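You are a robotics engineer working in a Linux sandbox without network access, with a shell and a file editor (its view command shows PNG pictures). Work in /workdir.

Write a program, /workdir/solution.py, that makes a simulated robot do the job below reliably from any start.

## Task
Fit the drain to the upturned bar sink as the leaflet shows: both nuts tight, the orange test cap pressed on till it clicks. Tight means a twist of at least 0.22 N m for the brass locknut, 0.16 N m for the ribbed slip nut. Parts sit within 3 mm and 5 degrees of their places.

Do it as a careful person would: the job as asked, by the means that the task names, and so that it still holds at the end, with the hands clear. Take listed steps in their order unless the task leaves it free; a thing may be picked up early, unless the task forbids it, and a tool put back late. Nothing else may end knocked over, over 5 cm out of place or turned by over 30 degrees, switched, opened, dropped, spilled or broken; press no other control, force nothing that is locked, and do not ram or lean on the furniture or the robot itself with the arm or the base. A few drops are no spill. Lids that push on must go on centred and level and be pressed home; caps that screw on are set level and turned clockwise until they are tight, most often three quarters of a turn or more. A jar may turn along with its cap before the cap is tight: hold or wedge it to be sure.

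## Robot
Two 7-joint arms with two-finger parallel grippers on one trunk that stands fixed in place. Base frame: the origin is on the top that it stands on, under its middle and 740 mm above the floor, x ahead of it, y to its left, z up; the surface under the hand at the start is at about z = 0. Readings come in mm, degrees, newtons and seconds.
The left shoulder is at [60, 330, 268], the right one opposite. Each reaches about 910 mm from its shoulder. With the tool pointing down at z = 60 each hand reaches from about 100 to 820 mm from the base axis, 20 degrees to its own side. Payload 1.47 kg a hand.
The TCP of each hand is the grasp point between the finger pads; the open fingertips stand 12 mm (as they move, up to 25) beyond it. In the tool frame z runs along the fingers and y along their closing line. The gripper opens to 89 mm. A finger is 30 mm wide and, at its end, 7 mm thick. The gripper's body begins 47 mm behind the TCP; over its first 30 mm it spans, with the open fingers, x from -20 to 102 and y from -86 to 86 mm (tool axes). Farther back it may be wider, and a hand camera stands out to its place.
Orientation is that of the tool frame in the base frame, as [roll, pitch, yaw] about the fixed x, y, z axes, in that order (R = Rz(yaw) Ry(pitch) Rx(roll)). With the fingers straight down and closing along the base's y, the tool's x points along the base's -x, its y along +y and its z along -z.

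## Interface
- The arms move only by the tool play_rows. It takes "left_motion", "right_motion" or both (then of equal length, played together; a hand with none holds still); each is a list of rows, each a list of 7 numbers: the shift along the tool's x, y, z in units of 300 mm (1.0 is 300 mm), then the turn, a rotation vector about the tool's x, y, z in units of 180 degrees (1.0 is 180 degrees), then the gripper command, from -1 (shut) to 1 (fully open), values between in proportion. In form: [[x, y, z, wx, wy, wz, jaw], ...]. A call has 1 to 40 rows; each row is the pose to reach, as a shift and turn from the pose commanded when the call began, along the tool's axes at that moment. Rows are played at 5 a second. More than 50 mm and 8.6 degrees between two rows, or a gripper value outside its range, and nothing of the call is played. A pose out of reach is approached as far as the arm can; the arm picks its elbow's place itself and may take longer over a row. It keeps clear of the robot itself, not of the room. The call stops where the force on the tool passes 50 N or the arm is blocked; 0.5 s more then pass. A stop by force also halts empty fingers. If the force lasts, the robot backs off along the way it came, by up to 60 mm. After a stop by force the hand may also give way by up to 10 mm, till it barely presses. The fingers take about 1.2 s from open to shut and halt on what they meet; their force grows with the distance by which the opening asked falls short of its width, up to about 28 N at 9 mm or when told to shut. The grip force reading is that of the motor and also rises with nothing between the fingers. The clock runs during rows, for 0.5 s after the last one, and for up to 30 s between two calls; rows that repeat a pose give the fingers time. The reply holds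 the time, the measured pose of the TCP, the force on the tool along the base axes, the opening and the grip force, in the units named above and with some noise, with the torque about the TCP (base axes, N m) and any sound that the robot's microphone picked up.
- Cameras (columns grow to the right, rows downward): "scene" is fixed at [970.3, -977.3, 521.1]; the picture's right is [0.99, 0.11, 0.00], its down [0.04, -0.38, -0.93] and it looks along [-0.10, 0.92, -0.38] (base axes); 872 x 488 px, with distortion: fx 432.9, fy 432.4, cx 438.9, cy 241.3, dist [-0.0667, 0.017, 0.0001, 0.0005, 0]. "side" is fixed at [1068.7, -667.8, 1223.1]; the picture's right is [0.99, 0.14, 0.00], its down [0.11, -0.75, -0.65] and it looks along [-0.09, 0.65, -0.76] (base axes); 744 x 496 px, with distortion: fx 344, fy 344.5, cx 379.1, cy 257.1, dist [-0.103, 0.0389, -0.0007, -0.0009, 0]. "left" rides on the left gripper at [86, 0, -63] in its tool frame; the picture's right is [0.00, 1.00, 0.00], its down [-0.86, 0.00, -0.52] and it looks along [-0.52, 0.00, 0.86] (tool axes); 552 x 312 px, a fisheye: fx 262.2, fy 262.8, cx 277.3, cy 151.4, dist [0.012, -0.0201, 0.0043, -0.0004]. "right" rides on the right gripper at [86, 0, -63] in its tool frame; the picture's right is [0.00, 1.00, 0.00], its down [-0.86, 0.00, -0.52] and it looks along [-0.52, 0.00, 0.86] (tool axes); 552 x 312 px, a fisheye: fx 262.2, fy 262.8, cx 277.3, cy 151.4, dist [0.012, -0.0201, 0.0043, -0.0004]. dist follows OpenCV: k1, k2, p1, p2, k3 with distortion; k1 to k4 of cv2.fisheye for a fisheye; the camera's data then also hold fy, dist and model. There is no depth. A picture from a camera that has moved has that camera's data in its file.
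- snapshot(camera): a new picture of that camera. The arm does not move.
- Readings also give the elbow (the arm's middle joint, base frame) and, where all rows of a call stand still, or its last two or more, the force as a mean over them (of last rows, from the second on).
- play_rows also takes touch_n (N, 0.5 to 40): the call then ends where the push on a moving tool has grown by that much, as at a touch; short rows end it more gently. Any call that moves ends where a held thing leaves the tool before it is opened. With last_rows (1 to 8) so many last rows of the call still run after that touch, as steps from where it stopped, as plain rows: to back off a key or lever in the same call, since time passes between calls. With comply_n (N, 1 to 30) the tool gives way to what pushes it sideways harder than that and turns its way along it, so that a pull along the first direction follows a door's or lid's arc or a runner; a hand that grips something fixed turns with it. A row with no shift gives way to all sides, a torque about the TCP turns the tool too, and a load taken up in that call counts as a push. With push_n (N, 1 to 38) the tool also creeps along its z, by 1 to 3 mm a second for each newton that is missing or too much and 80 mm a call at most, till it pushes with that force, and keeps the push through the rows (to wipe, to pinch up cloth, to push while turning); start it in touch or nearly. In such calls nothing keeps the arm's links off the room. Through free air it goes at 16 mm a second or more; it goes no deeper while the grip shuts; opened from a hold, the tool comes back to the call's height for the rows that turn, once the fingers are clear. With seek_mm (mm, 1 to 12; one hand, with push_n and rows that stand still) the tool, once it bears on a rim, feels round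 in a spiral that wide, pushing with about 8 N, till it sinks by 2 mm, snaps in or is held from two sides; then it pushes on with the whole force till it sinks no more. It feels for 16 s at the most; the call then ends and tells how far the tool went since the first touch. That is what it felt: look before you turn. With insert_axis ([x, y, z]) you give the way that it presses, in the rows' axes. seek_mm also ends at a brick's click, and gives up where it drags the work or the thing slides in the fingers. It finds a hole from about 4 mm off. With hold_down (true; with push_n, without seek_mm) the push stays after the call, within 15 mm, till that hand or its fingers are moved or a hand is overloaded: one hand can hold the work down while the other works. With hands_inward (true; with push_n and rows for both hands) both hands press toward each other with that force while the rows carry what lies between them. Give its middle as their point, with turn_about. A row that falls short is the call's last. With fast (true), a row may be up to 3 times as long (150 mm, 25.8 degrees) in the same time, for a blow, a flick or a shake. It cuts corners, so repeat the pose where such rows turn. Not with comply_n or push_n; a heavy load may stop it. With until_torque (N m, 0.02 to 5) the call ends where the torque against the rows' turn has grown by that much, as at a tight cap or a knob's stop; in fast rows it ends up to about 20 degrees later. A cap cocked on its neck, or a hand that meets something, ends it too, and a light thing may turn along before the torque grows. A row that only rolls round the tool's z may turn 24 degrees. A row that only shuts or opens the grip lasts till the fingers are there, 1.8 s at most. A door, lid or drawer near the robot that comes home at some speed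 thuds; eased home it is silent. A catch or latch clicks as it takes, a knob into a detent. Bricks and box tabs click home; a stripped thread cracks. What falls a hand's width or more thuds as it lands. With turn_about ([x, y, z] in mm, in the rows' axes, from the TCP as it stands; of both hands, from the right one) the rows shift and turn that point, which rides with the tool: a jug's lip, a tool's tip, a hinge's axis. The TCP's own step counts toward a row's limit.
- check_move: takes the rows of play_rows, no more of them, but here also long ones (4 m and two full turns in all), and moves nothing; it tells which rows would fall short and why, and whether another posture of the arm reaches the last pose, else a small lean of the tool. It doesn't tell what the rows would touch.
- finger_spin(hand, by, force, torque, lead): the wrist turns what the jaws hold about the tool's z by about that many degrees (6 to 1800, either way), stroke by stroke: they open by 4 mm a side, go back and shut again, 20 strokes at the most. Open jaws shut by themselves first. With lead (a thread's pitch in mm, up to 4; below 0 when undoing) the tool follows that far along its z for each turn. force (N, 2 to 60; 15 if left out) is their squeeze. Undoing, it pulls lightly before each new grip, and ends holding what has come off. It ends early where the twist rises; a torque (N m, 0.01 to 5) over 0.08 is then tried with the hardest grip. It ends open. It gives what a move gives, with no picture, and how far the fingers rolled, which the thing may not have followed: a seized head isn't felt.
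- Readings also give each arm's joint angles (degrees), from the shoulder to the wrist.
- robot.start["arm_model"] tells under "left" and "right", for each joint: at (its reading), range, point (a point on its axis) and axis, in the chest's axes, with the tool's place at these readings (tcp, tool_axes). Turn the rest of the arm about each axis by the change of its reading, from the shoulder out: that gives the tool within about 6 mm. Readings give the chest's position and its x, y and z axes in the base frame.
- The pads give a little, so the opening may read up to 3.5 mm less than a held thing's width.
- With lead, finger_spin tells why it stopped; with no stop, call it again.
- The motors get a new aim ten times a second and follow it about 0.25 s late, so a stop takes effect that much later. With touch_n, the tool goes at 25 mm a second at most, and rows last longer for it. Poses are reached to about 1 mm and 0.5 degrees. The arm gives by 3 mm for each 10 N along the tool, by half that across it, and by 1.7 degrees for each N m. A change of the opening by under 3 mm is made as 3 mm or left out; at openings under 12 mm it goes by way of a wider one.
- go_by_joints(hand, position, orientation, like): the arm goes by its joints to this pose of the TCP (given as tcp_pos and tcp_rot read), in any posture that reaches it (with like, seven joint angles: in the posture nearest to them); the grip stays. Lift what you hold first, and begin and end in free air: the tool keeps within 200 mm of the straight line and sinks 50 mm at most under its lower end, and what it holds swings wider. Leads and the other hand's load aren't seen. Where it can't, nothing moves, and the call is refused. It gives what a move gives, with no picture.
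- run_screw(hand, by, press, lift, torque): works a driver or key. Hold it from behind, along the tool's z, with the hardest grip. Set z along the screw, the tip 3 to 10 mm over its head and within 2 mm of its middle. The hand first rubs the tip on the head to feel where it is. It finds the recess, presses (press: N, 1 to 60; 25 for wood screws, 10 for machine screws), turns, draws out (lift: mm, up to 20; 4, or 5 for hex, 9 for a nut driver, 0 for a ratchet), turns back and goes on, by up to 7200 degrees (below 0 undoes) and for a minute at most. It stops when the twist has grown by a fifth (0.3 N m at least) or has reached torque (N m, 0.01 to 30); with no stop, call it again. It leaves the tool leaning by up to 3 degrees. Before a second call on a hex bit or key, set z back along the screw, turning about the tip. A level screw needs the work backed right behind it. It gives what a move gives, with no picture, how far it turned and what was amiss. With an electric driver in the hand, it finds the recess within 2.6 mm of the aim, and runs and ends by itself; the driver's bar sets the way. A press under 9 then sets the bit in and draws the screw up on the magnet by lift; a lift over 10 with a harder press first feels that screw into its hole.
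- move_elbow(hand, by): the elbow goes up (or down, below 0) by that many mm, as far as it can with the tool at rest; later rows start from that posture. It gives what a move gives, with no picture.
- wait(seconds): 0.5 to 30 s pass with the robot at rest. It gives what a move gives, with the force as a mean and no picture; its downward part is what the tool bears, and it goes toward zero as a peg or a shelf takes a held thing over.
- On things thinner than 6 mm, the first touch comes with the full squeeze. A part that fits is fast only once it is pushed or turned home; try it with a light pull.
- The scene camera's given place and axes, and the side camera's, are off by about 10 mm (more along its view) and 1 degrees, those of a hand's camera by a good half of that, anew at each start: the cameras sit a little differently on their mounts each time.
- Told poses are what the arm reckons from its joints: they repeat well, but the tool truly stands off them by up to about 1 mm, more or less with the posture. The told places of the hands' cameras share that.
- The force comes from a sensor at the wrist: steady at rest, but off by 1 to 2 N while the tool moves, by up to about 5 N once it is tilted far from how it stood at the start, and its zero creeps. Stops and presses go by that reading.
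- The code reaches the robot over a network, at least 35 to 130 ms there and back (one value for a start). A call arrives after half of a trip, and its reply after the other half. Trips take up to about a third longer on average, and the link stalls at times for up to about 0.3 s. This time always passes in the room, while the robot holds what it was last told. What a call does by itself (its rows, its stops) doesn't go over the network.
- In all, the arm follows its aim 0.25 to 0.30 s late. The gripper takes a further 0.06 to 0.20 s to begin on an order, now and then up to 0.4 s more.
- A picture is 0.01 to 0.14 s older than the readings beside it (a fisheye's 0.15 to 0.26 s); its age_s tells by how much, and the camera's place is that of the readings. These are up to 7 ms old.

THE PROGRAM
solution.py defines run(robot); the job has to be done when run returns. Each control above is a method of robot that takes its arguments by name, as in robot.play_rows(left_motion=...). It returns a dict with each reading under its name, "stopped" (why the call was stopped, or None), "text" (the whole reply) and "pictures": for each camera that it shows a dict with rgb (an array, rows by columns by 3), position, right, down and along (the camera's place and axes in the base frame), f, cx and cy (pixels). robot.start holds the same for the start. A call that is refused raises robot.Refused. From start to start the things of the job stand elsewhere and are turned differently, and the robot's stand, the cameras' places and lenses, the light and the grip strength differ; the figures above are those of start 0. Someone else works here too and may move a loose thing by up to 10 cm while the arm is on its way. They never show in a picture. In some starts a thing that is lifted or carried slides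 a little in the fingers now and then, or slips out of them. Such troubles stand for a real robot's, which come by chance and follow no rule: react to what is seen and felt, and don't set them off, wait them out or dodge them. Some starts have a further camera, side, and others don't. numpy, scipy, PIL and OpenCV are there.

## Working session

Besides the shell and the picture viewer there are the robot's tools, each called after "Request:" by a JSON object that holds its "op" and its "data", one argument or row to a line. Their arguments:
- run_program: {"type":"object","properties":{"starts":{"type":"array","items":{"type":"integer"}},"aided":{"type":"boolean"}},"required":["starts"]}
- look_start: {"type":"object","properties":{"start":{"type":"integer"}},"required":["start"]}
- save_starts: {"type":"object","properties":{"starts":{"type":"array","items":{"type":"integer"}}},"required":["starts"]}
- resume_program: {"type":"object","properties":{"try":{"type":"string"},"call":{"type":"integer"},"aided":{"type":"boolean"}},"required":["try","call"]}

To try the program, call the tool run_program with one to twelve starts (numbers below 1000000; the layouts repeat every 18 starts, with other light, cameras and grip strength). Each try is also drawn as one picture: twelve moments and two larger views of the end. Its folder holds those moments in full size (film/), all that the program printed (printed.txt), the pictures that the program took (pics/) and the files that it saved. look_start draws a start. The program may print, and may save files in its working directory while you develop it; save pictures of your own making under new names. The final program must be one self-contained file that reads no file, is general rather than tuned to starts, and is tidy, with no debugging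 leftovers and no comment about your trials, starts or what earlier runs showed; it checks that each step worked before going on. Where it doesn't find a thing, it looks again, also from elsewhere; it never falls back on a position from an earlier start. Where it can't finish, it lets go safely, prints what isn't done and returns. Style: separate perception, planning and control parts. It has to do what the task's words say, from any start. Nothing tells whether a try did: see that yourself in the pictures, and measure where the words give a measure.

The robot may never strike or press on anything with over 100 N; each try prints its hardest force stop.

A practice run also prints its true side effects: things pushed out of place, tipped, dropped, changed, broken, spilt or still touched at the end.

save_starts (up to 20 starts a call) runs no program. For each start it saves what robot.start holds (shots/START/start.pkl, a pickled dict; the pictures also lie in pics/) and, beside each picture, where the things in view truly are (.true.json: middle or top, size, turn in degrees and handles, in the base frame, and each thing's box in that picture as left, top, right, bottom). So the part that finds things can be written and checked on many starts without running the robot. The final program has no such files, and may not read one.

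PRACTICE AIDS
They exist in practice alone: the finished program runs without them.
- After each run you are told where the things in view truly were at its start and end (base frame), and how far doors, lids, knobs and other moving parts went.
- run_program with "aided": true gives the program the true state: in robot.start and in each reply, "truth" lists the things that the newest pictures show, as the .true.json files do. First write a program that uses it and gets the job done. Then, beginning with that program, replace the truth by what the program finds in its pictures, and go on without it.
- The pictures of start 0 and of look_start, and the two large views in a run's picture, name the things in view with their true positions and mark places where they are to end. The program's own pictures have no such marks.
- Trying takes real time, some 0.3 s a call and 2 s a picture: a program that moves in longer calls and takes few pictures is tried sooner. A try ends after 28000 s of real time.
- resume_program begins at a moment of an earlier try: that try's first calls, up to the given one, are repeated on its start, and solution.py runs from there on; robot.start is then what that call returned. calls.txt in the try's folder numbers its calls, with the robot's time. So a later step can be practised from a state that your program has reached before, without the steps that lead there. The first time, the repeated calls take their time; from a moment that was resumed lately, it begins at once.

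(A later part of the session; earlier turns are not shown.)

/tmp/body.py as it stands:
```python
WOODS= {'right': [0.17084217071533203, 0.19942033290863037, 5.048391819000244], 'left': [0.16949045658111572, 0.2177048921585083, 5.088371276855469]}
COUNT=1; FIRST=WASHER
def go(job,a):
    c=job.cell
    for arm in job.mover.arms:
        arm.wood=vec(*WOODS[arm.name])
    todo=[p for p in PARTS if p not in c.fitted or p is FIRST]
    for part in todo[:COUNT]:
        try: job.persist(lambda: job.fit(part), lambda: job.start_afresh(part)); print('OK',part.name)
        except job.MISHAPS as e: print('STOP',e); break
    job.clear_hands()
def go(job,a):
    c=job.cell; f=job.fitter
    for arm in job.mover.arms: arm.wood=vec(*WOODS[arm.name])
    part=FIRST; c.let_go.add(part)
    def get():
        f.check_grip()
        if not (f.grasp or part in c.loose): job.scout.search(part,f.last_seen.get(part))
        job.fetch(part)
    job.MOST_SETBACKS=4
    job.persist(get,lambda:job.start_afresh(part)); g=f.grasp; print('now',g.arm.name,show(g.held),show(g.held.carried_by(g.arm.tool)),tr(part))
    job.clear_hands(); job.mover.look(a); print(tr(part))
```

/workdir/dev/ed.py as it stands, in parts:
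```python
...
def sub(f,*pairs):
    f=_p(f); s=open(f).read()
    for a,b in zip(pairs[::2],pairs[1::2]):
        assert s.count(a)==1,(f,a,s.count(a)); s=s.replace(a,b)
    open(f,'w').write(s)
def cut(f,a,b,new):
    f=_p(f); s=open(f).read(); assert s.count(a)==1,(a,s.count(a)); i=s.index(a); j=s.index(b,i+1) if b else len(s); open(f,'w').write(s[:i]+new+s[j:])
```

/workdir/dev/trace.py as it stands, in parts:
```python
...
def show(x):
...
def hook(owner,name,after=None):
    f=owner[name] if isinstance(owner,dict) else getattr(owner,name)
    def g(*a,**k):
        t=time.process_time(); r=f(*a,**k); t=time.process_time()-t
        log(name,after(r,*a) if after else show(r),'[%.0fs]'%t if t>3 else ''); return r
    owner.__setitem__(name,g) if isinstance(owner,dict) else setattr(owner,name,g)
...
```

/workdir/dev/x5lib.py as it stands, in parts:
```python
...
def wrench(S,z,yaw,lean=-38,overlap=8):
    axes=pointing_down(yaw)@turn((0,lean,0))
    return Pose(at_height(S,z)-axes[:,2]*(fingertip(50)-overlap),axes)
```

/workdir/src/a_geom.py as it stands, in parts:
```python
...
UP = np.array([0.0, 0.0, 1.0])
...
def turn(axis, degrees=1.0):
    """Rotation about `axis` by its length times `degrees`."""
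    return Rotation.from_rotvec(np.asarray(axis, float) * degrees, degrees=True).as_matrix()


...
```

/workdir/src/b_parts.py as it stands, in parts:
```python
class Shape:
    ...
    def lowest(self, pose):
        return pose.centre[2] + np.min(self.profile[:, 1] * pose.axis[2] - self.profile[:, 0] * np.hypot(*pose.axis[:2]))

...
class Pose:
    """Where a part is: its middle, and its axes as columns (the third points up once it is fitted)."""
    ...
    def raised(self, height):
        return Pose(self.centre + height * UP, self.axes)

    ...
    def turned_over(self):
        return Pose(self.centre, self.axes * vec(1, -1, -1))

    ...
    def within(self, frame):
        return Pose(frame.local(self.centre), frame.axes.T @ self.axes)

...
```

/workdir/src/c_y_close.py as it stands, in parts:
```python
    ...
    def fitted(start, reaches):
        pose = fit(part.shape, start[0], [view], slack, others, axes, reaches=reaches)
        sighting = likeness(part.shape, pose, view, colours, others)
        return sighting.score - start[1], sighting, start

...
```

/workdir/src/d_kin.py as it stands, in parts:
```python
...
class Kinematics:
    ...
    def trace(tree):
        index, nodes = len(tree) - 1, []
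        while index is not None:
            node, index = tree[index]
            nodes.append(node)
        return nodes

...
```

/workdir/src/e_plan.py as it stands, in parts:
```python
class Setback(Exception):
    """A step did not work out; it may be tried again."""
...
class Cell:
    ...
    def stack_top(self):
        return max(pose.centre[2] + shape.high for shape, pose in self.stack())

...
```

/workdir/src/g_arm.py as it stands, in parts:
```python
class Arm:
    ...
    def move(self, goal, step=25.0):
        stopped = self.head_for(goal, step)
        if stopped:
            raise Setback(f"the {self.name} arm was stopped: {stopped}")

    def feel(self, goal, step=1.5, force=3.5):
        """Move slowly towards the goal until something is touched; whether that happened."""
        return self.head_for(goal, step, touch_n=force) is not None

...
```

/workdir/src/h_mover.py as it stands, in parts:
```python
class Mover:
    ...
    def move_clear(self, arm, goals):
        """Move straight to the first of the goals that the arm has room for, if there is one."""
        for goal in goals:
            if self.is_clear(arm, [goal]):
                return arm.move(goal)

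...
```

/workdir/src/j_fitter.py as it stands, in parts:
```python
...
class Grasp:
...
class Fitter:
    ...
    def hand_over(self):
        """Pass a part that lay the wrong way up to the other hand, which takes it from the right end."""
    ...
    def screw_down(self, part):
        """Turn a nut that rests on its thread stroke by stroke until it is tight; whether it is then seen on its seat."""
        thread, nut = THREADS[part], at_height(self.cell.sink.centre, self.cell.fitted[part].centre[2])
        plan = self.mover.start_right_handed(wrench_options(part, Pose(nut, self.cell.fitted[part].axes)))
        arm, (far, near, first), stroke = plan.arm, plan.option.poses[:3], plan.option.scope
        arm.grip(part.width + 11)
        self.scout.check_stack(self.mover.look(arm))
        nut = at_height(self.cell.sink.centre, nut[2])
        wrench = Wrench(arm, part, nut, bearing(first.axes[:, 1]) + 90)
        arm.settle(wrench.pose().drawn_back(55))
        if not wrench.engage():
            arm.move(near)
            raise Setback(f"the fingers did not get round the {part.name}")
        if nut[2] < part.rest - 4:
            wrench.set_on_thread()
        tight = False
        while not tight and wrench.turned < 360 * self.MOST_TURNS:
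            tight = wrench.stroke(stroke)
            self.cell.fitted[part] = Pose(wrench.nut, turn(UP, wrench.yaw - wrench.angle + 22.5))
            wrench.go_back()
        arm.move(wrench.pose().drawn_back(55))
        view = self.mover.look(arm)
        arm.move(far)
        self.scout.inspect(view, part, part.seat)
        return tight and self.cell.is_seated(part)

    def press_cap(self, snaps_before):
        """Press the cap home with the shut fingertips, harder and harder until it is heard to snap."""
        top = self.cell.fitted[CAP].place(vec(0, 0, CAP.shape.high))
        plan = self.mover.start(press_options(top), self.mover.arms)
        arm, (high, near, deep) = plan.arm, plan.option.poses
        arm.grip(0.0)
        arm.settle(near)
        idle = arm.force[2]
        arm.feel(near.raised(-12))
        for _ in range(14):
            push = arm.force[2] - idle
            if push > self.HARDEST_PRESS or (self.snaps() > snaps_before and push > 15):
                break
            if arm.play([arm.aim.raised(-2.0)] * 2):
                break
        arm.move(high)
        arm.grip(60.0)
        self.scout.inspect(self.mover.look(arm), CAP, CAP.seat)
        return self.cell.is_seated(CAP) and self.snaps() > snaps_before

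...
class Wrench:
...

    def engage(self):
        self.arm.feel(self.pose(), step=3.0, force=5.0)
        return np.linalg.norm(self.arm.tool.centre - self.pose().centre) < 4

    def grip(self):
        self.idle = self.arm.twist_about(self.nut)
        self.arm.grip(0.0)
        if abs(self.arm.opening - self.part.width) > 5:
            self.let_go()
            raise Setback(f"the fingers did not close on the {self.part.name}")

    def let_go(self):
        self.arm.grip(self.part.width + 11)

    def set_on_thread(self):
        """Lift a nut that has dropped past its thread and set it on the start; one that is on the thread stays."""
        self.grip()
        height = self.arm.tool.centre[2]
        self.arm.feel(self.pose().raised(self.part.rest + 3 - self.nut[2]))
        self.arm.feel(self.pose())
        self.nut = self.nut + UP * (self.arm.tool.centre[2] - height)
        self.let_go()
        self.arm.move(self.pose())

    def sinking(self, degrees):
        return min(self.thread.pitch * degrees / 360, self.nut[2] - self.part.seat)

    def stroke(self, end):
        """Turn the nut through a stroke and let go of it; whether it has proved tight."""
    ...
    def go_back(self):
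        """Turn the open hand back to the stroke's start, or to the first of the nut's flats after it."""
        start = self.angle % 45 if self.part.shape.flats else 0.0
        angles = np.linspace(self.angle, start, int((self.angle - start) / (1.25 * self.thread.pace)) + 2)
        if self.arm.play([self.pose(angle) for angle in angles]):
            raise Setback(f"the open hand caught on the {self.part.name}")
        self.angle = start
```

```bash
cd /workdir; sed -n 106,137p runs/066_start148/log.txt | cut -c1-190; grep -c set_on_thread runs/066_start148/log.txt; grep -n -B12 -A12 set_on_thread runs/037_start90/log.txt | cut -c1-170; cat dev/trace.py | head -150
```

```text
#215 p31 292s sight_held locknut from [-0.1  0.2 15.7] ax-0.3 to [-0.1 -0.2 15.8] t179.8 y-158 s=1.79 ax-0.2 | err [-0.1 -0.4 -0.5] t180 
#215 p31 292s sight_stack [419.9  35.8 140. ] t0.0 y51 s=0.64| err [-0.1 -0.2  0. ] t0 y51.0 
#222 p31 304s feel False left [419.9  35.9 133. ] F[ 0.4 -0.8 -0.8] w57.1 short 0.8 
#222 p31 304s lower True 
#226 p32 308s sight_stack [419.9  36.  140. ] t0.0 y51 s=0.54| err [-0.1 -0.   0. ] t0 y51.0 
#226 p32 308s sight_on_stack locknut [419.8  35.6 111.6] t0.5 y38 s=1.43| err [-0.2  0.6  0.6] t180 y38.0 
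#238 p32 326s park False left 
#240 p32 329s start right c3/0 q[21 39 24 61 -2 97 42] [504.5  36.  241.2] t160.0 y0 
#243 p33 332s sight_stack [421.6  35.3 140. ] t0.0 y51 s=0.49| err [ 1.6 -0.7  0. ] t0 y51.0 
#243 p33 332s sight_on_stack locknut [421.6  35.1 111.2] t0.2 y37 s=1.55| err [1.6 0.1 0.2] t180 y38.0 
#248 p33 341s start right c3/0 q[  27    7   19  100   -3   73 -148] [421.6  35.3 129.6] t180.0 y-105 
#251 p34 343s sight_stack [419.1  36.  140. ] t0.0 y51 s=0.65| err [-0.9 -0.   0. ] t0 y51.0 
#256 p34 352s feel False right [418.9  36.3 129.2] F[0.3 0.3 0.1] w68.4 short 0.6 
#257 p34 354s grip right [418.9  36.3 129.4] F[0.1 0.1 0.5] w57.1 idle -0.00 
#258 p34 356s feel False right [419.2  35.6 141.8] F[ 0.2  0.4 -1.1] w57.1 short 0.4 
#259 p34 358s feel True right [419.3  36.  135.4] F[0.3 0.1 0.2] w57.1 short 5.8 
#261 p34 360s set_on_thread 117.22 
#262 p34 362s grip right [418.5  36.1 135.5] F[ 0.3  0.5 -0.1] w57.1 idle 0.00 
#263 p34 366s advance 270 turned 270 z115.6 tw 0.06 F[ 0.7 -4.   2.9] 
#266 p34 373s grip right [418.9  35.8 134.2] F[ 0.1  0.2 -0.1] w57.1 idle 0.00 
#267 p34 376s advance 270 turned 540 z114.0 tw 0.04 F[ 0.5 -1.2  3.5] 
#270 p34 383s grip right [418.6  35.6 132.5] F[0.4 0.3 0. ] w57.1 idle 0.01 
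#272 p34 396s advance 270 turned 810 z112.4 tw 0.05 F[1.8 0.  2.5] 
#275 p34 402s grip right [418.7  35.8 131.2] F[ 0.3 -0.4  0. ] w57.1 idle 0.01 
#277 p34 417s advance 270 turned 1080 z111.5 tw 0.01 F[ 0.5 -0.2  3.3] 
#280 p34 423s grip right [419.4  36.2 130. ] F[ 0.3  0.1 -0.1] w57.1 idle 0.00 
#282 p34 434s advance 270 turned 1350 z111.5 tw -0.01 F[ 0.7 -0.2 -0.1] 
#285 p34 440s grip right [418.7  36.3 130. ] F[ 0.5  0.8 -0.4] w57.1 idle 0.01 
#287 p34 451s advance 270 turned 1620 z111.5 tw -0.02 F[ 0.7  0.4 -0.5] 
#290 p34 457s grip right [418.8  36.2 130.1] F[ 0.4  0.1 -0.4] w57.1 idle -0.00 
#292 p34 468s advance 270 turned 1890 z111.5 tw -0.01 F[0.7 0.4 0. ] 
#298 p35 476s sight_stack [417.   35.3 140. ] t0.0 y51 s=0.60| err [-1.   0.3  0. ] t0 y50.0 
13
101-#255 p27 366s >> Setback: the sink is no longer where it was.
102-#256 p27 371s start right c3/0 q[ 71  11 -30  73 -10  79  43] [508.7  37.8 463.1] t156.0 y0 
103-#260 p28 377s start right c3/0 q[ 57  14 -30  68  28  88 -60] [491.9  54.7 463.1] t156.0 y90 
104-#262 p29 378s find_sink ([448.3  70.6 140. ] t0.0 y12, 0.74) 
105-#263 p29 381s start right c2/0 q[ 57  22 -17  82   6  77  40] [481.3  70.6 273.8] t180.0 y0 
106-#265 p30 382s sight_stack [448.3  71.4 140. ] t0.0 y12 s=0.54| err [0.3 0.4 0. ] t0 y-79.0 
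107-#266 p30 388s start right c2/0 q[  58   16  -14   88    4   76 -132] [448.3  71.4 130.9] t180.0 y-125 
108-#269 p31 391s sight_stack [448.2  71.5 140. ] t0.0 y12 s=0.60| err [0.2 0.5 0. ] t0 y-79.0 
109-#274 p31 399s feel False right [448.5  70.9 130.5] F[0.5 0.3 0. ] w68.4 short 0.8 
110-#275 p31 401s grip right [448.6  70.7 130.7] F[0.4 0.2 0. ] w59.8 idle -0.01 
111-#276 p31 402s feel True right [447.9  70.6 131.6] F[-3.  -2.3  1.8] w57.6 short 10.4 
112-#277 p31 403s feel False right [447.9  70.6 131.6] F[-3.  -3.7  2.1] w57.6 short 1.2 
113:#279 p31 405s set_on_thread 113.34 
114-#280 p31 407s grip right [448.8  70.7 131.3] F[ 2.1 -0.9  0. ] w57.2 idle -0.01 
115-#282 p31 418s advance 269 turned 269 z111.7 tw -0.02 F[-1.3 -0.9  1.6] 
116-#283 p31 418s advance 270 turned 270 z111.7 tw 0.03 F[-0.9  0.8  2.1] 
117-#283 p31 418s twist 0.03 
118-#284 p31 419s advance 272 turned 272 z111.7 tw 0.32 F[-2.6  0.1  5.9] 
119-#284 p31 419s twist 0.32 
120-#285 p31 420s twist 0.10 
121-#286 p31 421s advance 273 turned 273 z111.7 tw 0.16 F[0.  3.1 1.2] 
122-#286 p31 421s twist 0.16 
123-#287 p31 422s advance 275 turned 275 z111.7 tw 0.59 F[-1.3  1.9  3.4] 
124-#287 p31 422s twist 0.59 
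125-#288 p31 423s twist -0.00 


# ---- development tracing (not part of the final file)
import pickle,time,builtins,traceback,sys
np.set_printoptions(precision=1,suppress=True,linewidth=250)
NAMES={GASKET:'rubber gasket',FRICTION_RING:'friction ring',LOCKNUT:'brass locknut',WASHER:'tailpiece washer',TAILPIECE:'flanged tailpiece',SLIP_NUT:'ribbed slip nut',CAP:'test cap'}
CALLS=open('calls.pkl','wb'); LOG=open('log.txt','w',buffering=1); _print=print
class Spy:
    def __init__(s,robot): s.r=robot; s.Refused=robot.Refused; s.start=robot.start; s.last=dict(robot.start); s.n=0; s.calls=0; s.T={t['name']:t for t in robot.start.get('truth',[])}; s.job=None
    def __getattr__(s,name):
        def f(**k):
            s.calls+=1
            try: r=getattr(s.r,name)(**k)
            except s.Refused as e: log('   REFUSED',name,str(e)[:30],k.get('hand'),np.round(s.last.get(k.get('hand','left')+'_joint angles')),np.round(k.get('like',0))); raise
            s.last.update(r); s.T.update({t['name']:t for t in r.get('truth',[]) or []})
            pickle.dump((s.calls,name,k,{a:b for a,b in r.items() if a not in('pictures','truth')}),CALLS); CALLS.flush()
            if name=='snapshot':
                s.n+=1; cam=k['camera']; a=getattr(s.job.mover,cam,None); tag='/'.join(x.name for x in traceback.extract_stack()[-6:-3])
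                pickle.dump({'pic':r['pictures'][cam],'tag':tag[-28:],'mount':a and a.mount,'state':dump_state(s.job),'read':{a:b for a,b in s.last.items() if a!='pictures'}},open(f'p_{s.n:03d}_{cam}.pkl','wb'))
            else:
                ex=[l[:150] for l in r['text'].split('\n') if not l.startswith(('left_','right_','chest','time','taken')) and 'joints allow' not in l and 'so far' not in l and 'as much as was asked' not in l and 'amount asked' not in l]
                j=s.job
                if j and j.cell.unhooked and (k.get('hand')=='left' or 'left_motion' in k):
                    g=j.mover.left.kin.clearance(np.array([r['left_joint angles']],float),[j.cell.rail()])[0]
                    if g<14: log('rodgap %.0f'%g,name,np.round(r['left_joint angles']))
                if r.get('stopped') and 'touch_n' not in k and 'until_torque' not in k: log('   stopped',name,r['stopped'])
                if ex:
                    log('   text',name,ex)
                    if any('leant' in e or 'struck' in e for e in ex): _print('CONTACT',s.calls,ex)
            return r
        return f
def dump_state(j):
    c=j.cell; P=lambda p:p and (p.centre,p.axes); g=j.fitter.grasp
    return dict(bench=P(c.bench),leaflet=P(c.leaflet),sink=P(c.sink),board=P(c.board),loose={PARTS.index(k):P(v) for k,v in c.loose.items()},fitted={PARTS.index(k):P(v) for k,v in c.fitted.items()},grasp=g and (PARTS.index(g.part),P(g.held)))
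def log(*a): _print('#%d p%d %.0fs'%(SPY.calls,SPY.n,SPY.last.get('time',0)),*a,file=LOG)
def print(*a):
    log('>>',*a)
    if not str(a[0]).startswith('Fitted'): _print('#%d'%SPY.calls,*a)
def show(x):
    if isinstance(x,Pose): return '%s t%.1f y%.0f'%(x.centre,x.tilt,bearing(x.axes[:,0]))
    if isinstance(x,Sighting): return '%s s=%.2f'%(show(x.pose),x.score)
    if isinstance(x,Plan): return '%s c%.0f/%.0f q%s %s'%(x.arm.name,x.cost,x.option.cost,x.posture.round().astype(int),show(x.option.poses[-1]))
    if isinstance(x,Option): return 'opt c%.0f %s'%(x.cost,show(x.poses[-1]))
    if isinstance(x,(Part,Arm)): return x.name
    if isinstance(x,(tuple,list)): return '('+', '.join(show(y) for y in x[:3])+')'
    if isinstance(x,(float,np.floating)): return '%.2f'%x
    if isinstance(x,(View,Cell)): return ''
    return str(x)
def true(part,r=None):
    t=SPY.T.get(NAMES.get(part,part)); return '| err %s t%s y%s'%(r.pose.centre-vec(*t['centre'])-(70*UP if 'sink' in t['name'] else 0),t['tilt'],t['yaw']) if t else ''
def hook(owner,name,after=None):
    f=owner[name] if isinstance(owner,dict) else getattr(owner,name)
    def g(*a,**k):
        t=time.process_time(); r=f(*a,**k); t=time.process_time()-t
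        log(name,after(r,*a) if after else show(r),'[%.0fs]'%t if t>3 else ''); return r
    owner.__setitem__(name,g) if isinstance(owner,dict) else setattr(owner,name,g)
def st(a): return '%s %s F%s w%.1f'%(a.name,a.tool.centre,a.force,a.opening)
G=globals()
for n in ('find_sink','find_leaflet','find_bench','calibrate','rail_bearing','find_board','leaflet_shift'): hook(G,n)
hook(G,'sight_stack',lambda r,*a:show(r)+true('upturned bar sink',r))
hook(G,'sight_again',lambda r,p,*a:p.name+' '+show(r)+true(p,r)); hook(G,'sight_on_stack',lambda r,p,*a:p.name+' '+show(r)+true(p,r))
hook(G,'sight_held',lambda r,p,v,h:'%s from %s ax%.1f to %s ax%.1f'%(p.name,h.centre,57*h.axis[0],show(Sighting(r.pose.within(v.tool),r.score)),57*r.pose.within(v.tool).axis[0])+(' | err %s t%s'%(r.pose.within(v.tool).centre-v.tool.local(vec(*SPY.T[NAMES[p]]['centre'])),SPY.T[NAMES[p]]['tilt']) if NAMES[p] in SPY.T else ''))
hook(Mover,'pinch_leaflet',lambda r,m,s:st(m.right)); hook(Mover,'slide_leaflet',lambda r,m,s:st(m.right)); hook(Mover,'start'); hook(Mover,'park',lambda r,m,a,*k:'%s %s'%(r,a.name)); hook(Fitter,'nearby_grasp')
hook(G,'sight_on_sink',lambda r,p,*a:show(sorted(r,key=lambda s:-s.score))); hook(Scout,'note_loose',lambda r,s,*a:' '.join('%s%s%.0f'%(p.name[-4:],q.centre.round().astype(int),q.tilt) for p,q in s.cell.loose.items()))
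hook(Scout,'look_closer',lambda r,s,a,p,v:show(s.cell.loose[p]))
hook(Arm,'feel',lambda r,a,g,*k:'%s %s short %.1f'%(r,st(a),np.linalg.norm(g.centre-a.tool.centre)))
hook(Wrench,'grip',lambda r,w:st(w.arm)+' idle %.2f'%w.idle)
hook(Wrench,'advance',lambda r,w,a:'%.0f turned %.0f z%.1f tw %.2f F%s'%(a,w.turned,w.nut[2],w.arm.twist_about(w.nut)-w.idle,w.arm.force))
hook(Fitter,'press_cap'); hook(Fitter,'drag_out'); hook(Fitter,'shove'); hook(Fitter,'hand_over'); hook(Wrench,'set_on_thread',lambda r,w:show(w.nut[2])); hook(Fitter,'screw_down'); hook(Fitter,'tamp'); hook(Fitter,'lower'); hook(Wrench,'twist'); hook(Wrench,'tighten')
hook(Wrench,'twist_released'); hook(Scout,'examine')
_swing=Planner.elbow_swing
def swing(pl,arm,poses):
    r=_swing(pl,arm,poses)
    if len(r): log('swing',len(r),arm.posture.round(),'->',r[-1].round(),'gap',pl.gaps_along(arm,np.array([arm.posture,r[-1]]),[arm.tool,*poses],[pl.cell.rail()]))
    return r
Planner.elbow_swing=swing
def run(robot):
    global SPY
    SPY=Spy(robot); job=SPY.job=Job(SPY); t=time.time()
    try: job.run()
    finally: _print('done %d/7, %d pictures, cpu %.0fs, wall %.0fs'%(len(job.done),SPY.n,time.process_time(),time.time()-t))
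```

```bash
cd /workdir; cat src/c_workplace.py; cat src/h_mover.py
```

```text
def ramp(values, zero, one):
    return np.clip((values - zero) / (one - zero), 0.0, 1.0)


def wood_map(view):
    """For each pixel: how much it looks like the bench top (0 to 1), and whether it counts at all."""
    return np.dstack([ramp(view.tones[..., 1] - view.wood[1], -0.11, 0.0), view.open_pixels]).astype(np.float32)


def search_border(sheet, views, middle, spread, yaws, wooden):
    """The level pose at which the sheet's border parts wood from other things best, and how well (0 to 1)."""
    maps, best = [wood_map(view) for view in views], (-np.inf, middle, 0.0)
    for step, stride in ((20.0, 3), (5.0, 1)):
        grid = best[1] + np.array([(x, y, 0) for x in np.arange(-spread, spread + 1, step) for y in np.arange(-spread, spread + 1, step)])
        pairs = sheet.points[::stride] + vec(-1, 1)[:, None, None] * (0.7 * step + 4) * sheet.outward[::stride]
        best = (-np.inf,)
        for yaw in yaws:
            contrast, count = np.zeros(len(grid)), np.full(len(grid), 0.4 * pairs.shape[1])
            for view, likeness in zip(views, maps):
                values = sample(likeness, view.project(grid[:, None, None] + pairs @ turn(UP, yaw).T))
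                counts = values[..., 1].min(axis=1)
                contrast += np.sum((values[:, 0, :, 0] - values[:, 1, :, 0]) * counts, axis=1)
                count += counts.sum(axis=1)
            scores = (1 if wooden else -1) * contrast / count
            best = max(best, (scores.max(), grid[np.argmax(scores)], yaw), key=lambda found: found[0])
        spread, yaws = 30.0, best[2] + (yaws[1] - yaws[0]) * np.arange(-1, 1.1, 0.25)
    return Pose(best[1], turn(UP, best[2])), best[0]


LEVEL_SLACK = (10, 10, 0.01, 0.01, 0.01, 2)


def find_leaflet(views):
    pose, score = search_border(LEAFLET, views, vec(280, 100, 0), 320, np.arange(-70, 71, 6.0), wooden=False)
    return fit(LEAFLET, pose, views, LEVEL_SLACK), score


def find_bench(views, leaflet):
    """The bench's front left corner; the leaflet stands on it and faces about the same way.

    The floor and the cupboards beside it may be of wood too, so its two ends are found by their edges alone.
    """
    middle, yaw = leaflet.place(vec(520, 620, 0)), bearing(leaflet.axes[:, 0])
    rough = search_border(BENCH, views, middle, 260, yaw + np.arange(-16, 17, 2.0), wooden=True)[0]
    rough = fit(BENCH, rough, views, LEVEL_SLACK)
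    shifted = [Pose(rough.place(vec(0, y, 0)), rough.axes) for y in range(-400, 401, 4)]
    return fit(BENCH, max(shifted, key=lambda pose: agreement(BENCH, pose, views)), views, LEVEL_SLACK)


def find_sink(views, middle):
    pose, score = search_border(SINK_RIM, views, at_height(middle, 0), 260, np.arange(0, 90, 7.5), wooden=False)
    return fit(SINK_RIM, pose, views, LEVEL_SLACK).raised(SPIGOT_TOP), score


def find_board(views, middle, cell_size=2.5, reach=330):
    """The board with the two pegs, by the faint lines that its four sides draw on the wood; and how well (0 to 1)."""
    steps = np.arange(-reach, reach, cell_size)
    grid = np.dstack([*np.meshgrid(middle[0] + steps, middle[1] + steps), np.full((len(steps),) * 2, BOARD_TOP)])
    slopes, seen = [], []
    for view in views:
        light = cv2.GaussianBlur(sample(view.tones, view.project(grid))[..., 2], (0, 0), 0.8)
        slopes.append(np.dstack(np.gradient(light)[::-1]))
        seen.append(sample(view.open_pixels.astype(np.float32), view.project(grid)) > 0.5)
    best = (-1.0,)
    for yaw in range(0, 180, 3):
        axes, score = turn(UP, yaw), 1.0
        for across in (0, 1):
            contrast = np.square(np.array(slopes) @ axes[:2, across])
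            lines = np.sum(seen * contrast / (contrast + 0.02 ** 2), axis=0) / np.maximum(np.sum(seen, axis=0), 1)
            for side in (-1, 1):
                kernel = np.zeros((111, 111), np.float32)
                points = BOARD.points[BOARD.outward[:, across] * side > 0.5] @ axes.T / cell_size + 55.5
                kernel[points[:, 1].astype(int), points[:, 0].astype(int)] = 1 / len(points)
                score = score * np.maximum(cv2.filter2D(lines, -1, kernel, borderType=cv2.BORDER_CONSTANT), 0.0) ** 0.25
        where = np.unravel_index(np.argmax(score), score.shape)
        best = max(best, (score[where], Pose(at_height(grid[where], 0), axes)), key=lambda found: found[0])
    return fit(BOARD, best[1], views, LEVEL_SLACK, reaches=(2, 1.5)), best[0]


def calibrate(views, sink):
    """The correction of a hand camera's mount, and the sink's place, from views of the bare spigot; the views take it over."""
    def borne_out(mount, pose):
        return agreement(SPIGOT, pose, [view.remount(mount) for view in views])

    best = max((calibrate_from(vec(0, 0, depth, 0, 0, 0), views, sink) for depth in (0, -14, 14)), key=lambda found: borne_out(*found))
    borne_out(*best)
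    return best


def calibrate_from(mount, views, sink):
    views = [view.remount(mount) for view in views]
    alone = [fit(SPIGOT, slide_onto(SPIGOT, sink, view, 22), [view], (5, 5, 3, 0.01, 0.01, 0.01)) for view in views]
    pixels = [view.project(pose.centre) for view, pose in zip(views, alone)]

    def misses(values):
        centre = at_height(values[6:], SPIGOT_TOP)
        seen = [view.remount(values[:6]).project(centre) - pixel for view, pixel in zip(views, pixels)]
        return np.concatenate([*seen, 0.3 * values[:6] / MOUNT_SLACK])

    values = least_squares(misses, np.concatenate([mount, sink.centre[:2]]), loss="soft_l1").x
    misses(values)
    mount, sink = values[:6], Pose(at_height(values[6:], SPIGOT_TOP), sink.axes)
    for _ in range(3):
        sink = fit(SPIGOT, sink, views, (5, 5, 0.01, 0.01, 0.01, 0.01), mount=mount)
    return mount, sink


class Mover:
    """Carries out plans: whole-arm journeys, and short straight moves that are checked beforehand."""

    def __init__(self, robot, cell):
        readings = dict(robot.start)
        self.cell, self.arms = cell, [Arm(robot, readings, name, self.prepare) for name in ("right", "left")]
        self.right, self.left = self.arms
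        self.planner = Planner(cell, self.arms)

    def look(self, arm):
        other = self.planner.other(arm)
        return arm.look(other.kin.blocks(other.posture, 0.0))

    def start(self, options, arms, leaflet=True, surcharge=None, staying=None):
        """Bring one of the arms to the first pose of the best option that works out; returns that plan.

        The other arm makes room, unless it is `staying` or still hooked over the rod.
        """
        staying = staying if self.cell.unhooked else self.left
        plans = self.planner.plans(options, arms, leaflet, keep_off=staying.kin.blocks(staying.posture) if staying else ())
        for plan in itertools.islice(surcharged(plans, surcharge) if surcharge else plans, 8):
            if (staying or self.make_room(plan)) and self.travel(plan.arm, plan.posture):
                self.mind_the_rod(plan.arm, plan.option.poses)
                if self.is_clear(plan.arm, plan.option.poses, leaflet):
                    return plan
        raise NoWay("no safe way there was found")

    def start_right_handed(self, options):
        """The same for long work, which is left to the arm by the rod only where the other cannot do it."""
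        with suppress(NoWay):
            return self.start(options, [self.right])
        return self.start(options, [self.left])

    def mind_the_rod(self, arm, poses):
        """The arm picks its elbow's place itself and may have let it creep towards the rod: swing it back."""
        if arm is self.left and self.cell.unhooked:
            with suppress(NoWay):
                for posture in self.planner.elbow_swing(arm, poses):
                    arm.go_by_joints(posture, arm.aim)

    def prepare(self, arm, poses):
        """Before any straight move: it is not made if it would take the arm to the rod."""
        self.mind_the_rod(arm, poses)
        if self.cell.unhooked:
            gaps = arm.kin.clearance(arm.kin.trail(arm.posture[None], [arm.tool, *poses])[0][:, 0], [self.cell.rail()], fingers=False)
            if gaps.min() < min(5.0, gaps[0] - 1.0):
                raise NoWay(f"the {arm.name} arm would come too near the rod")

    def is_clear(self, arm, poses, leaflet=True):
        blocks, posture = self.planner.blocks_for(arm, leaflet), arm.posture[None]
        now = arm.kin.clearance(posture, blocks, fingers=False)[0]
        return self.planner.gaps_along(arm, posture, [arm.tool, *poses], blocks)[0] > min(6.0, now - 2.0)

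    def move_clear(self, arm, goals):
        """Move straight to the first of the goals that the arm has room for, if there is one."""
        for goal in goals:
            if self.is_clear(arm, [goal]):
                return arm.move(goal)

    def travel(self, arm, posture):
        """Go by joints along a planned route; it is planned anew where the arm strays from it."""
        with suppress(NoWay):
            for _ in range(3):
                if all(self.follow_leg(arm, waypoint) for waypoint in self.planner.route(arm, posture)):
                    return True
        return False

    def follow_leg(self, arm, waypoint):
        """Go in steps short enough to leave the arm no choice of way; whether it kept to them."""
        start = arm.posture
        narrow = arm.kin.gaps(joint_line(start, waypoint), self.cell.room_blocks())[:, :-1].min() < 50
        count = int(np.abs(waypoint - start).max() / (25 if narrow else 42)) + 1
        for posture in np.linspace(start, waypoint, count + 1)[1:]:
            arm.go_by_joints(posture)
            if np.abs(arm.posture - posture).max() > 12:
                return False
        return True

    def make_room(self, plan):
        """Send the other arm away if it is near where this plan leads; whether it is then out of the way."""
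        arm, other = plan.arm, self.planner.other(plan.arm)

        def gap():
            return self.planner.gaps_along(arm, plan.posture[None], plan.option.poses, other.kin.blocks(other.posture))[0]

        near = min(np.linalg.norm(pose.centre - other.tool.centre) for pose in plan.option.poses) < 250
        way = arm.kin.clearance(joint_line(arm.posture, plan.posture), other.kin.blocks(other.posture)).min()
        if near or way < 35 or gap() < 35:
            self.park(other, arm.kin.blocks(plan.posture))
        return gap() > self.planner.SAFE_GAP

    def park(self, arm, keep_off=()):
        """Put an arm away to its own side."""
        side = np.sign(arm.kin.shoulder[1])
        options = [Option(0.2 * abs(angle - 30), [Pose(at_height(arm.kin.shoulder + reach * heading(side * angle), 300), pointing_down(side * angle))])
                   for angle, reach in itertools.product((30, 10, 50, -10, -25), (480, 560))]
        return any(self.travel(arm, plan.posture) for plan in itertools.islice(self.planner.plans(options, [arm], keep_off=keep_off), 3))

    def withdraw(self, arm):
        """Take the hand out from among the things into free air."""
        blocks = self.cell.air_blocks()
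        for _ in range(8):
            if arm.kin.clearance(arm.posture[None], blocks)[0] <= 12:
                self.move_clear(arm, [arm.aim.raised(30), arm.aim.drawn_back(30)])

    def unhook(self):
        """Bring the left elbow round the rod. Its shoulder would sweep the leaflet, so the right hand holds that aside."""
        cell, left = self.cell, self.left
        if is_hooked(cell, left.kin, left.posture):
            route, home = unhooking(left.posture), cell.leaflet
            shift = leaflet_shift(cell, left.kin, route)
            if shift.any():
                self.pinch_leaflet(shift)
                self.slide_leaflet(shift)
            try:
                for posture in widen(left.kin, route, self.planner.blocks_for(left) + cell.air_blocks())[2::2]:
                    left.go_by_joints(posture)
            finally:
                if shift.any():
                    self.slide_leaflet(home.centre - cell.leaflet.centre)
                    self.right.grip(PINCH_OPENING)
                    self.right.move(self.right.aim.drawn_back(90))
        cell.unhooked = True
        cell.rail_passed = left.kin.clearance(left.posture[None], [cell.rail(300.0)])[0] > 20

    def pinch_leaflet(self, shift):
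        right = self.right
        poses = self.start(pinch_options(self.cell.leaflet, shift), [right], leaflet=False).option.poses
        right.grip(PINCH_OPENING)
        if not right.feel(poses[1], step=5.0, force=5.0):
            right.grip(0.0)
        if not 1.0 < right.opening < 8.0:
            right.grip(PINCH_OPENING)
            right.move(poses[0])
            raise Setback("the fingers did not get hold of the leaflet's edge")

    def slide_leaflet(self, shift):
        self.right.shift(shift, step=8.0)
        self.cell.leaflet = Pose(self.cell.leaflet.centre + shift, self.cell.leaflet.axes)
```

```bash
cd /workdir; cat dev/ed.py; cat dev/cont.sh; cat dev/get.py; cat dev/mk.sh; cat src/e_plan.py | sed -n 1,125p
```

```text
def _p(f): return '/workdir/'+(f if '/' in f else 'src/'+f+'.py')
def sub(f,*pairs):
    f=_p(f); s=open(f).read()
    for a,b in zip(pairs[::2],pairs[1::2]):
        assert s.count(a)==1,(f,a,s.count(a)); s=s.replace(a,b)
    open(f,'w').write(s)
def cut(f,a,b,new):
    f=_p(f); s=open(f).read(); assert s.count(a)==1,(a,s.count(a)); i=s.index(a); j=s.index(b,i+1) if b else len(s); open(f,'w').write(s[:i]+new+s[j:])
#!/bin/bash
# cont.sh RUN PIC COUNT [FIRST] [extra.py]
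cd /workdir
python - "$1" <<'PY' > /tmp/woods.txt
import sys,glob
exec(open('/workdir/dev/lib.py').read())
W={}
for h,i in (('right',2),('left',0)):
    g=sorted(glob.glob(f'/workdir/runs/{sys.argv[1]}/p_*{h}.pkl')); W[h]=[float(x) for x in load(g[i]).wood]
print('WOODS=',W)
PY
(cat /tmp/woods.txt; echo "COUNT=$3; FIRST=${4:-None}"; cat dev/cont.py $5) > /tmp/body.py
python dev/res.py $1 $2 /tmp/body.py
def go(job,a):
    c=job.cell; f=job.fitter
    for arm in job.mover.arms: arm.wood=vec(*WOODS[arm.name])
    part=FIRST; c.let_go.add(part)
    def get():
        f.check_grip()
        if not (f.grasp or part in c.loose): job.scout.search(part,f.last_seen.get(part))
        job.fetch(part)
    job.MOST_SETBACKS=4
    job.persist(get,lambda:job.start_afresh(part)); g=f.grasp; print('now',g.arm.name,show(g.held),show(g.held.carried_by(g.arm.tool)),tr(part))
    job.clear_hands(); job.mover.look(a); print(tr(part))
#!/bin/bash
cat src/[a-y]_*.py "$@" > solution.py


class Setback(Exception):
    """A step did not work out; it may be tried again."""


class NoWay(Setback):
    """No safe way was found to make a move, and it was not made."""


def leaflet_face(leaflet):
    """Frame at the middle of the leaflet's top edge: y along that edge, z down the slope."""
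    down = unit(vec(LEAFLET_FRONT - LEAFLET_BACK, 0, -LEAFLET_HEIGHT))
    return Pose(vec(LEAFLET_BACK, 0, LEAFLET_HEIGHT), frame_on(down)).carried_by(leaflet)


@dataclass
class Cell:
    """What has been seen of the workplace."""
    bench: Pose = None    # front left corner of the top; x points out at the front
    leaflet: Pose = None  # middle of its footprint; x points the way it faces
    sink: Pose = None     # middle of the spigot's top
    board: Pose = None    # middle of the footprint of the board with the two pegs
    loose: dict = field(default_factory=dict)
    fitted: dict = field(default_factory=dict)
    let_go: set = field(default_factory=set)  # parts that have left a hand, and so may lie any way up
    unhooked: bool = False
    rail_passed: bool = False

    def stack(self):
        """The spigot and what is on it, as (shape, pose), lowest first."""
        return [(SPIGOT, self.sink)] + [(part.shape, pose) for part, pose in self.fitted.items()]

    def stack_top(self):
        return max(pose.centre[2] + shape.high for shape, pose in self.stack())

    def centre_on_stack(self, part, height):
        yaw = bearing(self.fitted.get(part, self.sink).axes[:, 0])
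        self.fitted[part] = Pose(at_height(self.sink.centre, height), turn(UP, yaw))

    def rests_well(self, part):
        """Whether the part lies level round the spigot, no higher than it does when let go there."""
        pose = self.fitted[part]
        return part.seat - 2.8 < pose.centre[2] < part.rest + 2.8 and pose.tilt < 6 and gap_xy(pose.centre, self.sink.centre) < 3

    def lies_on_top(self, part):
        """Whether a ring has not got round the spigot but lies on its top."""
        pose = self.fitted[part]
        return pose.centre[2] + part.shape.radius * np.hypot(*pose.axis[:2]) > SPIGOT_TOP and gap_xy(pose.centre, self.sink.centre) > 3

    def is_seated(self, part):
        return self.rests_well(part) and self.fitted[part].centre[2] < part.seat + 2.8

    def rail(self, rise=0.0):
        """The rod that stands out from the stud behind the bench; with `rise`, also the air above it."""
        return Block(self.bench.place(vec(-700, -330, 458 + rise / 2)), vec(0, 190, rise / 2), self.bench.axes, 10.0)

    def room_blocks(self):
        blocks = [Block.capsule((-30, 0, 80), (-175, 0, 700), 32)]
        if self.bench is not None:
            stud = Block(self.bench.place(vec(-690, 342, 500)), vec(50, 490, 1000), self.bench.axes)
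            lamp = Block(self.bench.place(vec(-1085, -328, 400)), vec(90, 120, 400), self.bench.axes)
            blocks += [self.rail(300.0 * self.rail_passed), stud, lamp]
        return blocks

    def leaflet_blocks(self):
        if self.leaflet is None:
            return [Block(vec(200, 15, 0), vec(100, 285, LEAFLET_HEIGHT + 5))]
        face, length = leaflet_face(self.leaflet), np.hypot(LEAFLET_FRONT - LEAFLET_BACK, LEAFLET_HEIGHT)
        return [Block(face.place(vec(0, 0, length / 2)), vec(3, LEAFLET_HALF, length / 2), face.axes),
                Block(face.centre, vec(0, LEAFLET_HALF, 0), face.axes, 15.0),
                Block(self.leaflet.place(vec(-35, 0, 50)), vec(60, LEAFLET_HALF, 50), self.leaflet.axes)]

    def bowl(self, margin=0.0):
        half = vec(BOWL_HALF - 20, BOWL_HALF - 20, BOWL_TOP - 20)
        return Block(at_height(self.sink.centre, 0), half, self.sink.axes, 20.0 + margin)

    def screens(self):
        """The big things that hide the bench top."""
        return [self.rim(10), self.bowl(), *self.leaflet_blocks()]

    def solid_blocks(self, leaflet=True):
        """What the arms keep off at all times. The hand works close to bench and bowl, so these are drawn small."""
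        work = [] if self.sink is None else [Block(vec(0, 0, -20), vec(2000, 2000, 10)), self.bowl(-10)]
        return self.room_blocks() + work + (self.leaflet_blocks() if leaflet else [])

    def part_blocks(self, but=None):
        pegs = [] if self.board is None else [Block(self.board.place(peg), PEG_HALF, cylinder=True) for peg in PEGS]
        return pegs + [part.shape.bounds(pose) for part, pose in self.loose.items() if part != but]

    def board_blocks(self):
        return [] if self.board is None else [Block(self.board.centre, BOARD_HALF, self.board.axes)]

    def beyond_board(self, point):
        """The level step from the nearest point of the board to this one."""
        if self.board is None:
            return np.zeros(3)
        local = self.board.local(at_height(point, 0))
        return self.board.axes @ (local - np.clip(local, -BOARD_HALF, BOARD_HALF))

    def tops(self):
        """The bench and the board on it, which loose parts lie on."""
        return [Block(vec(0, 0, -50), vec(2000, 2000, 50)), *self.board_blocks()]

    def rim(self, height):
        return Block(at_height(self.sink.centre, 0), vec(RIM_HALF, RIM_HALF, height), self.sink.axes)

    def is_free(self, points, margin):
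        """Whether the points lie on the bare bench top, this far from its edges and from all that stands on it."""
        local = self.bench.local(points)[..., :2]
        on_bench = np.all((local < -2 * margin) & (local > 2 * margin - vec(BENCH_DEPTH, BENCH_WIDTH)))
        blocks = [self.rim(BOWL_TOP), *self.board_blocks(), *self.part_blocks(), *self.leaflet_blocks()]
        return on_bench and all(block.distance(points).min() > margin for block in blocks)

    def move_sink(self, pose):
        self.fitted = {part: at.within(self.sink).carried_by(pose) for part, at in self.fitted.items()}
        self.sink = pose

    def air_blocks(self):
        """What is kept clear of on the way from one place to another."""
        if self.sink is None:
            return [Block(np.zeros(3), vec(2000, 2000, 150))]
        column = Block.capsule(at_height(self.sink.centre, 0), at_height(self.sink.centre, self.stack_top() - 20), 30)
        return [Block(np.zeros(3), vec(2000, 2000, 45)), self.bowl(15), column] + self.part_blocks()
```

```bash
cd /workdir; for d in runs/0[3-6]*; do grep -H "is not in the hand" $d/log.txt 2>/dev/null | sed 's/runs.//; s/.log.txt:/ /; s/>> Setback: the//; s/is not in the hand.//' | awk '{printf "%s %s %s %s; ", $1,$3,$5,$6}'; done; echo
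```

```text
033_start57 p12 rubber gasket; 033_start57 p32 locknut ; 033_start62 p13 rubber gasket; 034_start72 p14 rubber gasket; 034_start72 p24 friction ring; 034_start74 p14 rubber gasket; 034_start74 p28 friction ring; 034_start78 p14 rubber gasket; 034_start78 p24 friction ring; 034_start83 p14 rubber gasket; 034_start83 p19 rubber gasket; 034_start83 p33 friction ring; 034_start83 p44 friction ring; 034_start83 p54 friction ring; 035_start85 p23 friction ring; 035_start86 p19 friction ring; 035_start87 p25 friction ring; 037_start101 p41 tailpiece ; 037_start105 p63 tailpiece ; 037_start97 p20 friction ring; 050_start109 p30 tailpiece washer; 050_start117 p12 rubber gasket; 053_start0 p14 rubber gasket; 053_start0 p23 friction ring; 053_start0 p43 locknut ; 053_start0 p46 locknut ; 053_start0 p59 tailpiece washer; 053_start0 p113 tailpiece ; 053_start0 p124 slip nut; 053_start0 p133 test cap; 053_start1 p14 rubber gasket; 053_start1 p24 friction ring; 053_start1 p68 locknut ; 053_start1 p73 tailpiece washer; 053_start1 p131 tailpiece ; 053_start1 p154 slip nut; 053_start1 p157 slip nut; 053_start1 p168 test cap; 053_start11 p14 rubber gasket; 053_start11 p23 friction ring; 053_start11 p90 locknut ; 053_start11 p100 tailpiece washer; 053_start11 p110 tailpiece ; 053_start11 p120 slip nut; 053_start11 p128 test cap; 053_start2 p14 rubber gasket; 053_start2 p76 friction ring; 053_start2 p99 locknut ; 053_start2 p108 tailpiece washer; 053_start2 p165 tailpiece ; 053_start2 p176 slip nut; 053_start2 p187 test cap; 053_start3 p14 rubber gasket; 053_start3 p24 friction ring; 053_start3 p41 locknut ; 053_start3 p61 tailpiece washer; 053_start3 p69 tailpiece ; 053_start3 p94 slip nut; 053_start3 p115 test cap; 053_start6 p14 rubber gasket; 053_start6 p22 friction ring; 053_start6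 p42 locknut ; 053_start6 p53 tailpiece washer; 053_start6 p75 tailpiece ; 053_start6 p80 slip nut; 053_start6 p88 test cap; 053_start7 p14 rubber gasket; 053_start7 p26 friction ring; 053_start7 p45 locknut ; 053_start7 p53 tailpiece washer; 053_start7 p65 tailpiece ; 053_start7 p74 slip nut; 053_start7 p134 test cap; 053_start9 p14 rubber gasket; 053_start9 p81 friction ring; 053_start9 p101 locknut ; 053_start9 p119 tailpiece washer; 053_start9 p127 tailpiece washer; 053_start9 p171 tailpiece ; 053_start9 p233 slip nut; 053_start9 p245 test cap; 054_start129 p36 tailpiece ; 061_start134 p44 tailpiece ; 064_start0 p0 tailpiece washer; 065_start1 p0 tailpiece washer; 066_start147 p29 locknut ; 066_start147 p41 locknut ; 066_start148 p26 locknut ; 066_start149 p36 tailpiece washer; 066_start153 p36 tailpiece ; 066_start153 p49 slip nut; 066_start154 p23 locknut ; 066_start154 p40 tailpiece washer; 066_start155 p25 locknut ; 066_start155 p48 slip nut; 
```

```bash
cd /workdir; python - <<'E'
exec(open('dev/ed.py').read())
sub('j_fitter',
'''        if nut[2] < part.rest - 4:
            wrench.set_on_thread()
        tight = False
        while not tight and wrench.turned < 360 * self.MOST_TURNS:
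            tight = wrench.stroke(stroke)
            self.cell.fitted[part] = Pose(wrench.nut, turn(UP, wrench.yaw - wrench.angle + 22.5))
            wrench.go_back()
''','''        if nut[2] < part.rest - 4:
            self.check_on_thread(wrench)
        tight = False
        while not tight and wrench.turned < 360 * self.MOST_TURNS:
            tight = wrench.stroke(stroke)
            self.cell.fitted[part] = wrench.nut_pose()
            wrench.go_back()
        if not tight:
            self.check_on_thread(wrench)
''',
'''    def press_cap(self, snaps_before):
''','''    def check_on_thread(self, wrench):
        """Pull lightly at a nut. Upside down it takes no thread: one that comes up is lifted off and turned over."""
        arm, part, pose = wrench.arm, wrench.part, wrench.nut_pose().turned_over()
        wrench.grip()
        held = pose.within(arm.tool)
        if arm.feel(arm.aim.raised(self.cell.stack_top() + 10 - part.shape.lowest(pose)), step=3.0):
            wrench.let_go()
            arm.move(wrench.pose(wrench.angle))
            return
        del self.cell.fitted[part]
        self.grasp = Grasp(part, arm, held, pose, arm.opening)
        self.mover.move_clear(arm, [arm.aim.raised(40)])
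        self.hand_over()
        raise Setback(f"the {part.name} did not take the thread")

    def press_cap(self, snaps_before):
''',
'''    def engage(self):
''','''    def nut_pose(self):
        return Pose(self.nut, turn(UP, self.yaw - self.angle + 22.5))

    def engage(self):
''')
cut('j_fitter','    def set_on_thread(self):','    def sinking(','')
sub('dev/trace.py',"hook(Wrench,'set_on_thread',lambda r,w:show(w.nut[2]))","hook(Fitter,'check_on_thread')")
E
cat dev/cont.py; dev/cont.sh 066_start148 33 3
```

```text
def go(job,a):
    c=job.cell
    for arm in job.mover.arms:
        arm.wood=vec(*WOODS[arm.name])
    todo=[p for p in PARTS if p not in c.fitted or p is FIRST]
    for part in todo[:COUNT]:
        try: job.persist(lambda: job.fit(part), lambda: job.start_afresh(part)); print('OK',part.name)
        except job.MISHAPS as e: print('STOP',e); break
    job.clear_hands()
call 243
```

```bash
cd /workdir; dev/cont.sh 066_start148 33 2 LOCKNUT
```

```text
call 243
```

Request:
{"op": "resume_program", "data": {
  "try": "066_start148",
  "call": 243,
  "aided": true
}}

```text
start 148: the program ran to its end; ended at 978 s after 369 calls; force stops 0; side effects: none; picture: runs/067_start148/film.png
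truly, at the start (base frame, mm): upturned bar sink middle [420.0, 36.0, 70.0], turned 51.0 degrees; rubber gasket middle [280.0, -229.0, 23.0], turned 45.0 degrees; friction ring middle [174.0, -221.0, 22.0], turned 45.0 degrees; tailpiece washer middle [680.0, 70.0, 6.0], turned -172.0 degrees; flanged tailpiece middle [476.0, 290.0, 17.0], turned -126.0 degrees; brass locknut middle [168.0, -115.0, 27.0], turned 45.0 degrees; ribbed slip nut middle [718.0, 267.0, 15.0], turned -118.0 degrees; test cap middle [588.0, 177.0, 19.0], turned 101.0 degrees; leaflet middle [281.0, 324.0, 133.0], turned 46.0 degrees; ring board middle [199.0, -196.0, 11.0], turned 45.0 degrees; pipe board middle [618.0, 230.0, 15.0], turned 47.0 degrees
truly, at the end (base frame, mm): 
#79 Setback: the locknut did not take the thread.
#224 OK locknut
#249 Setback: the right arm was stopped: stopped (right hand): the held thing left the tool; the commanded pose is now the measured one.
#249 Setback: the tailpiece washer is not in the hand.
#271 Setback: the fingers did not close on the tailpiece washer.
#363 OK tailpiece washer
```

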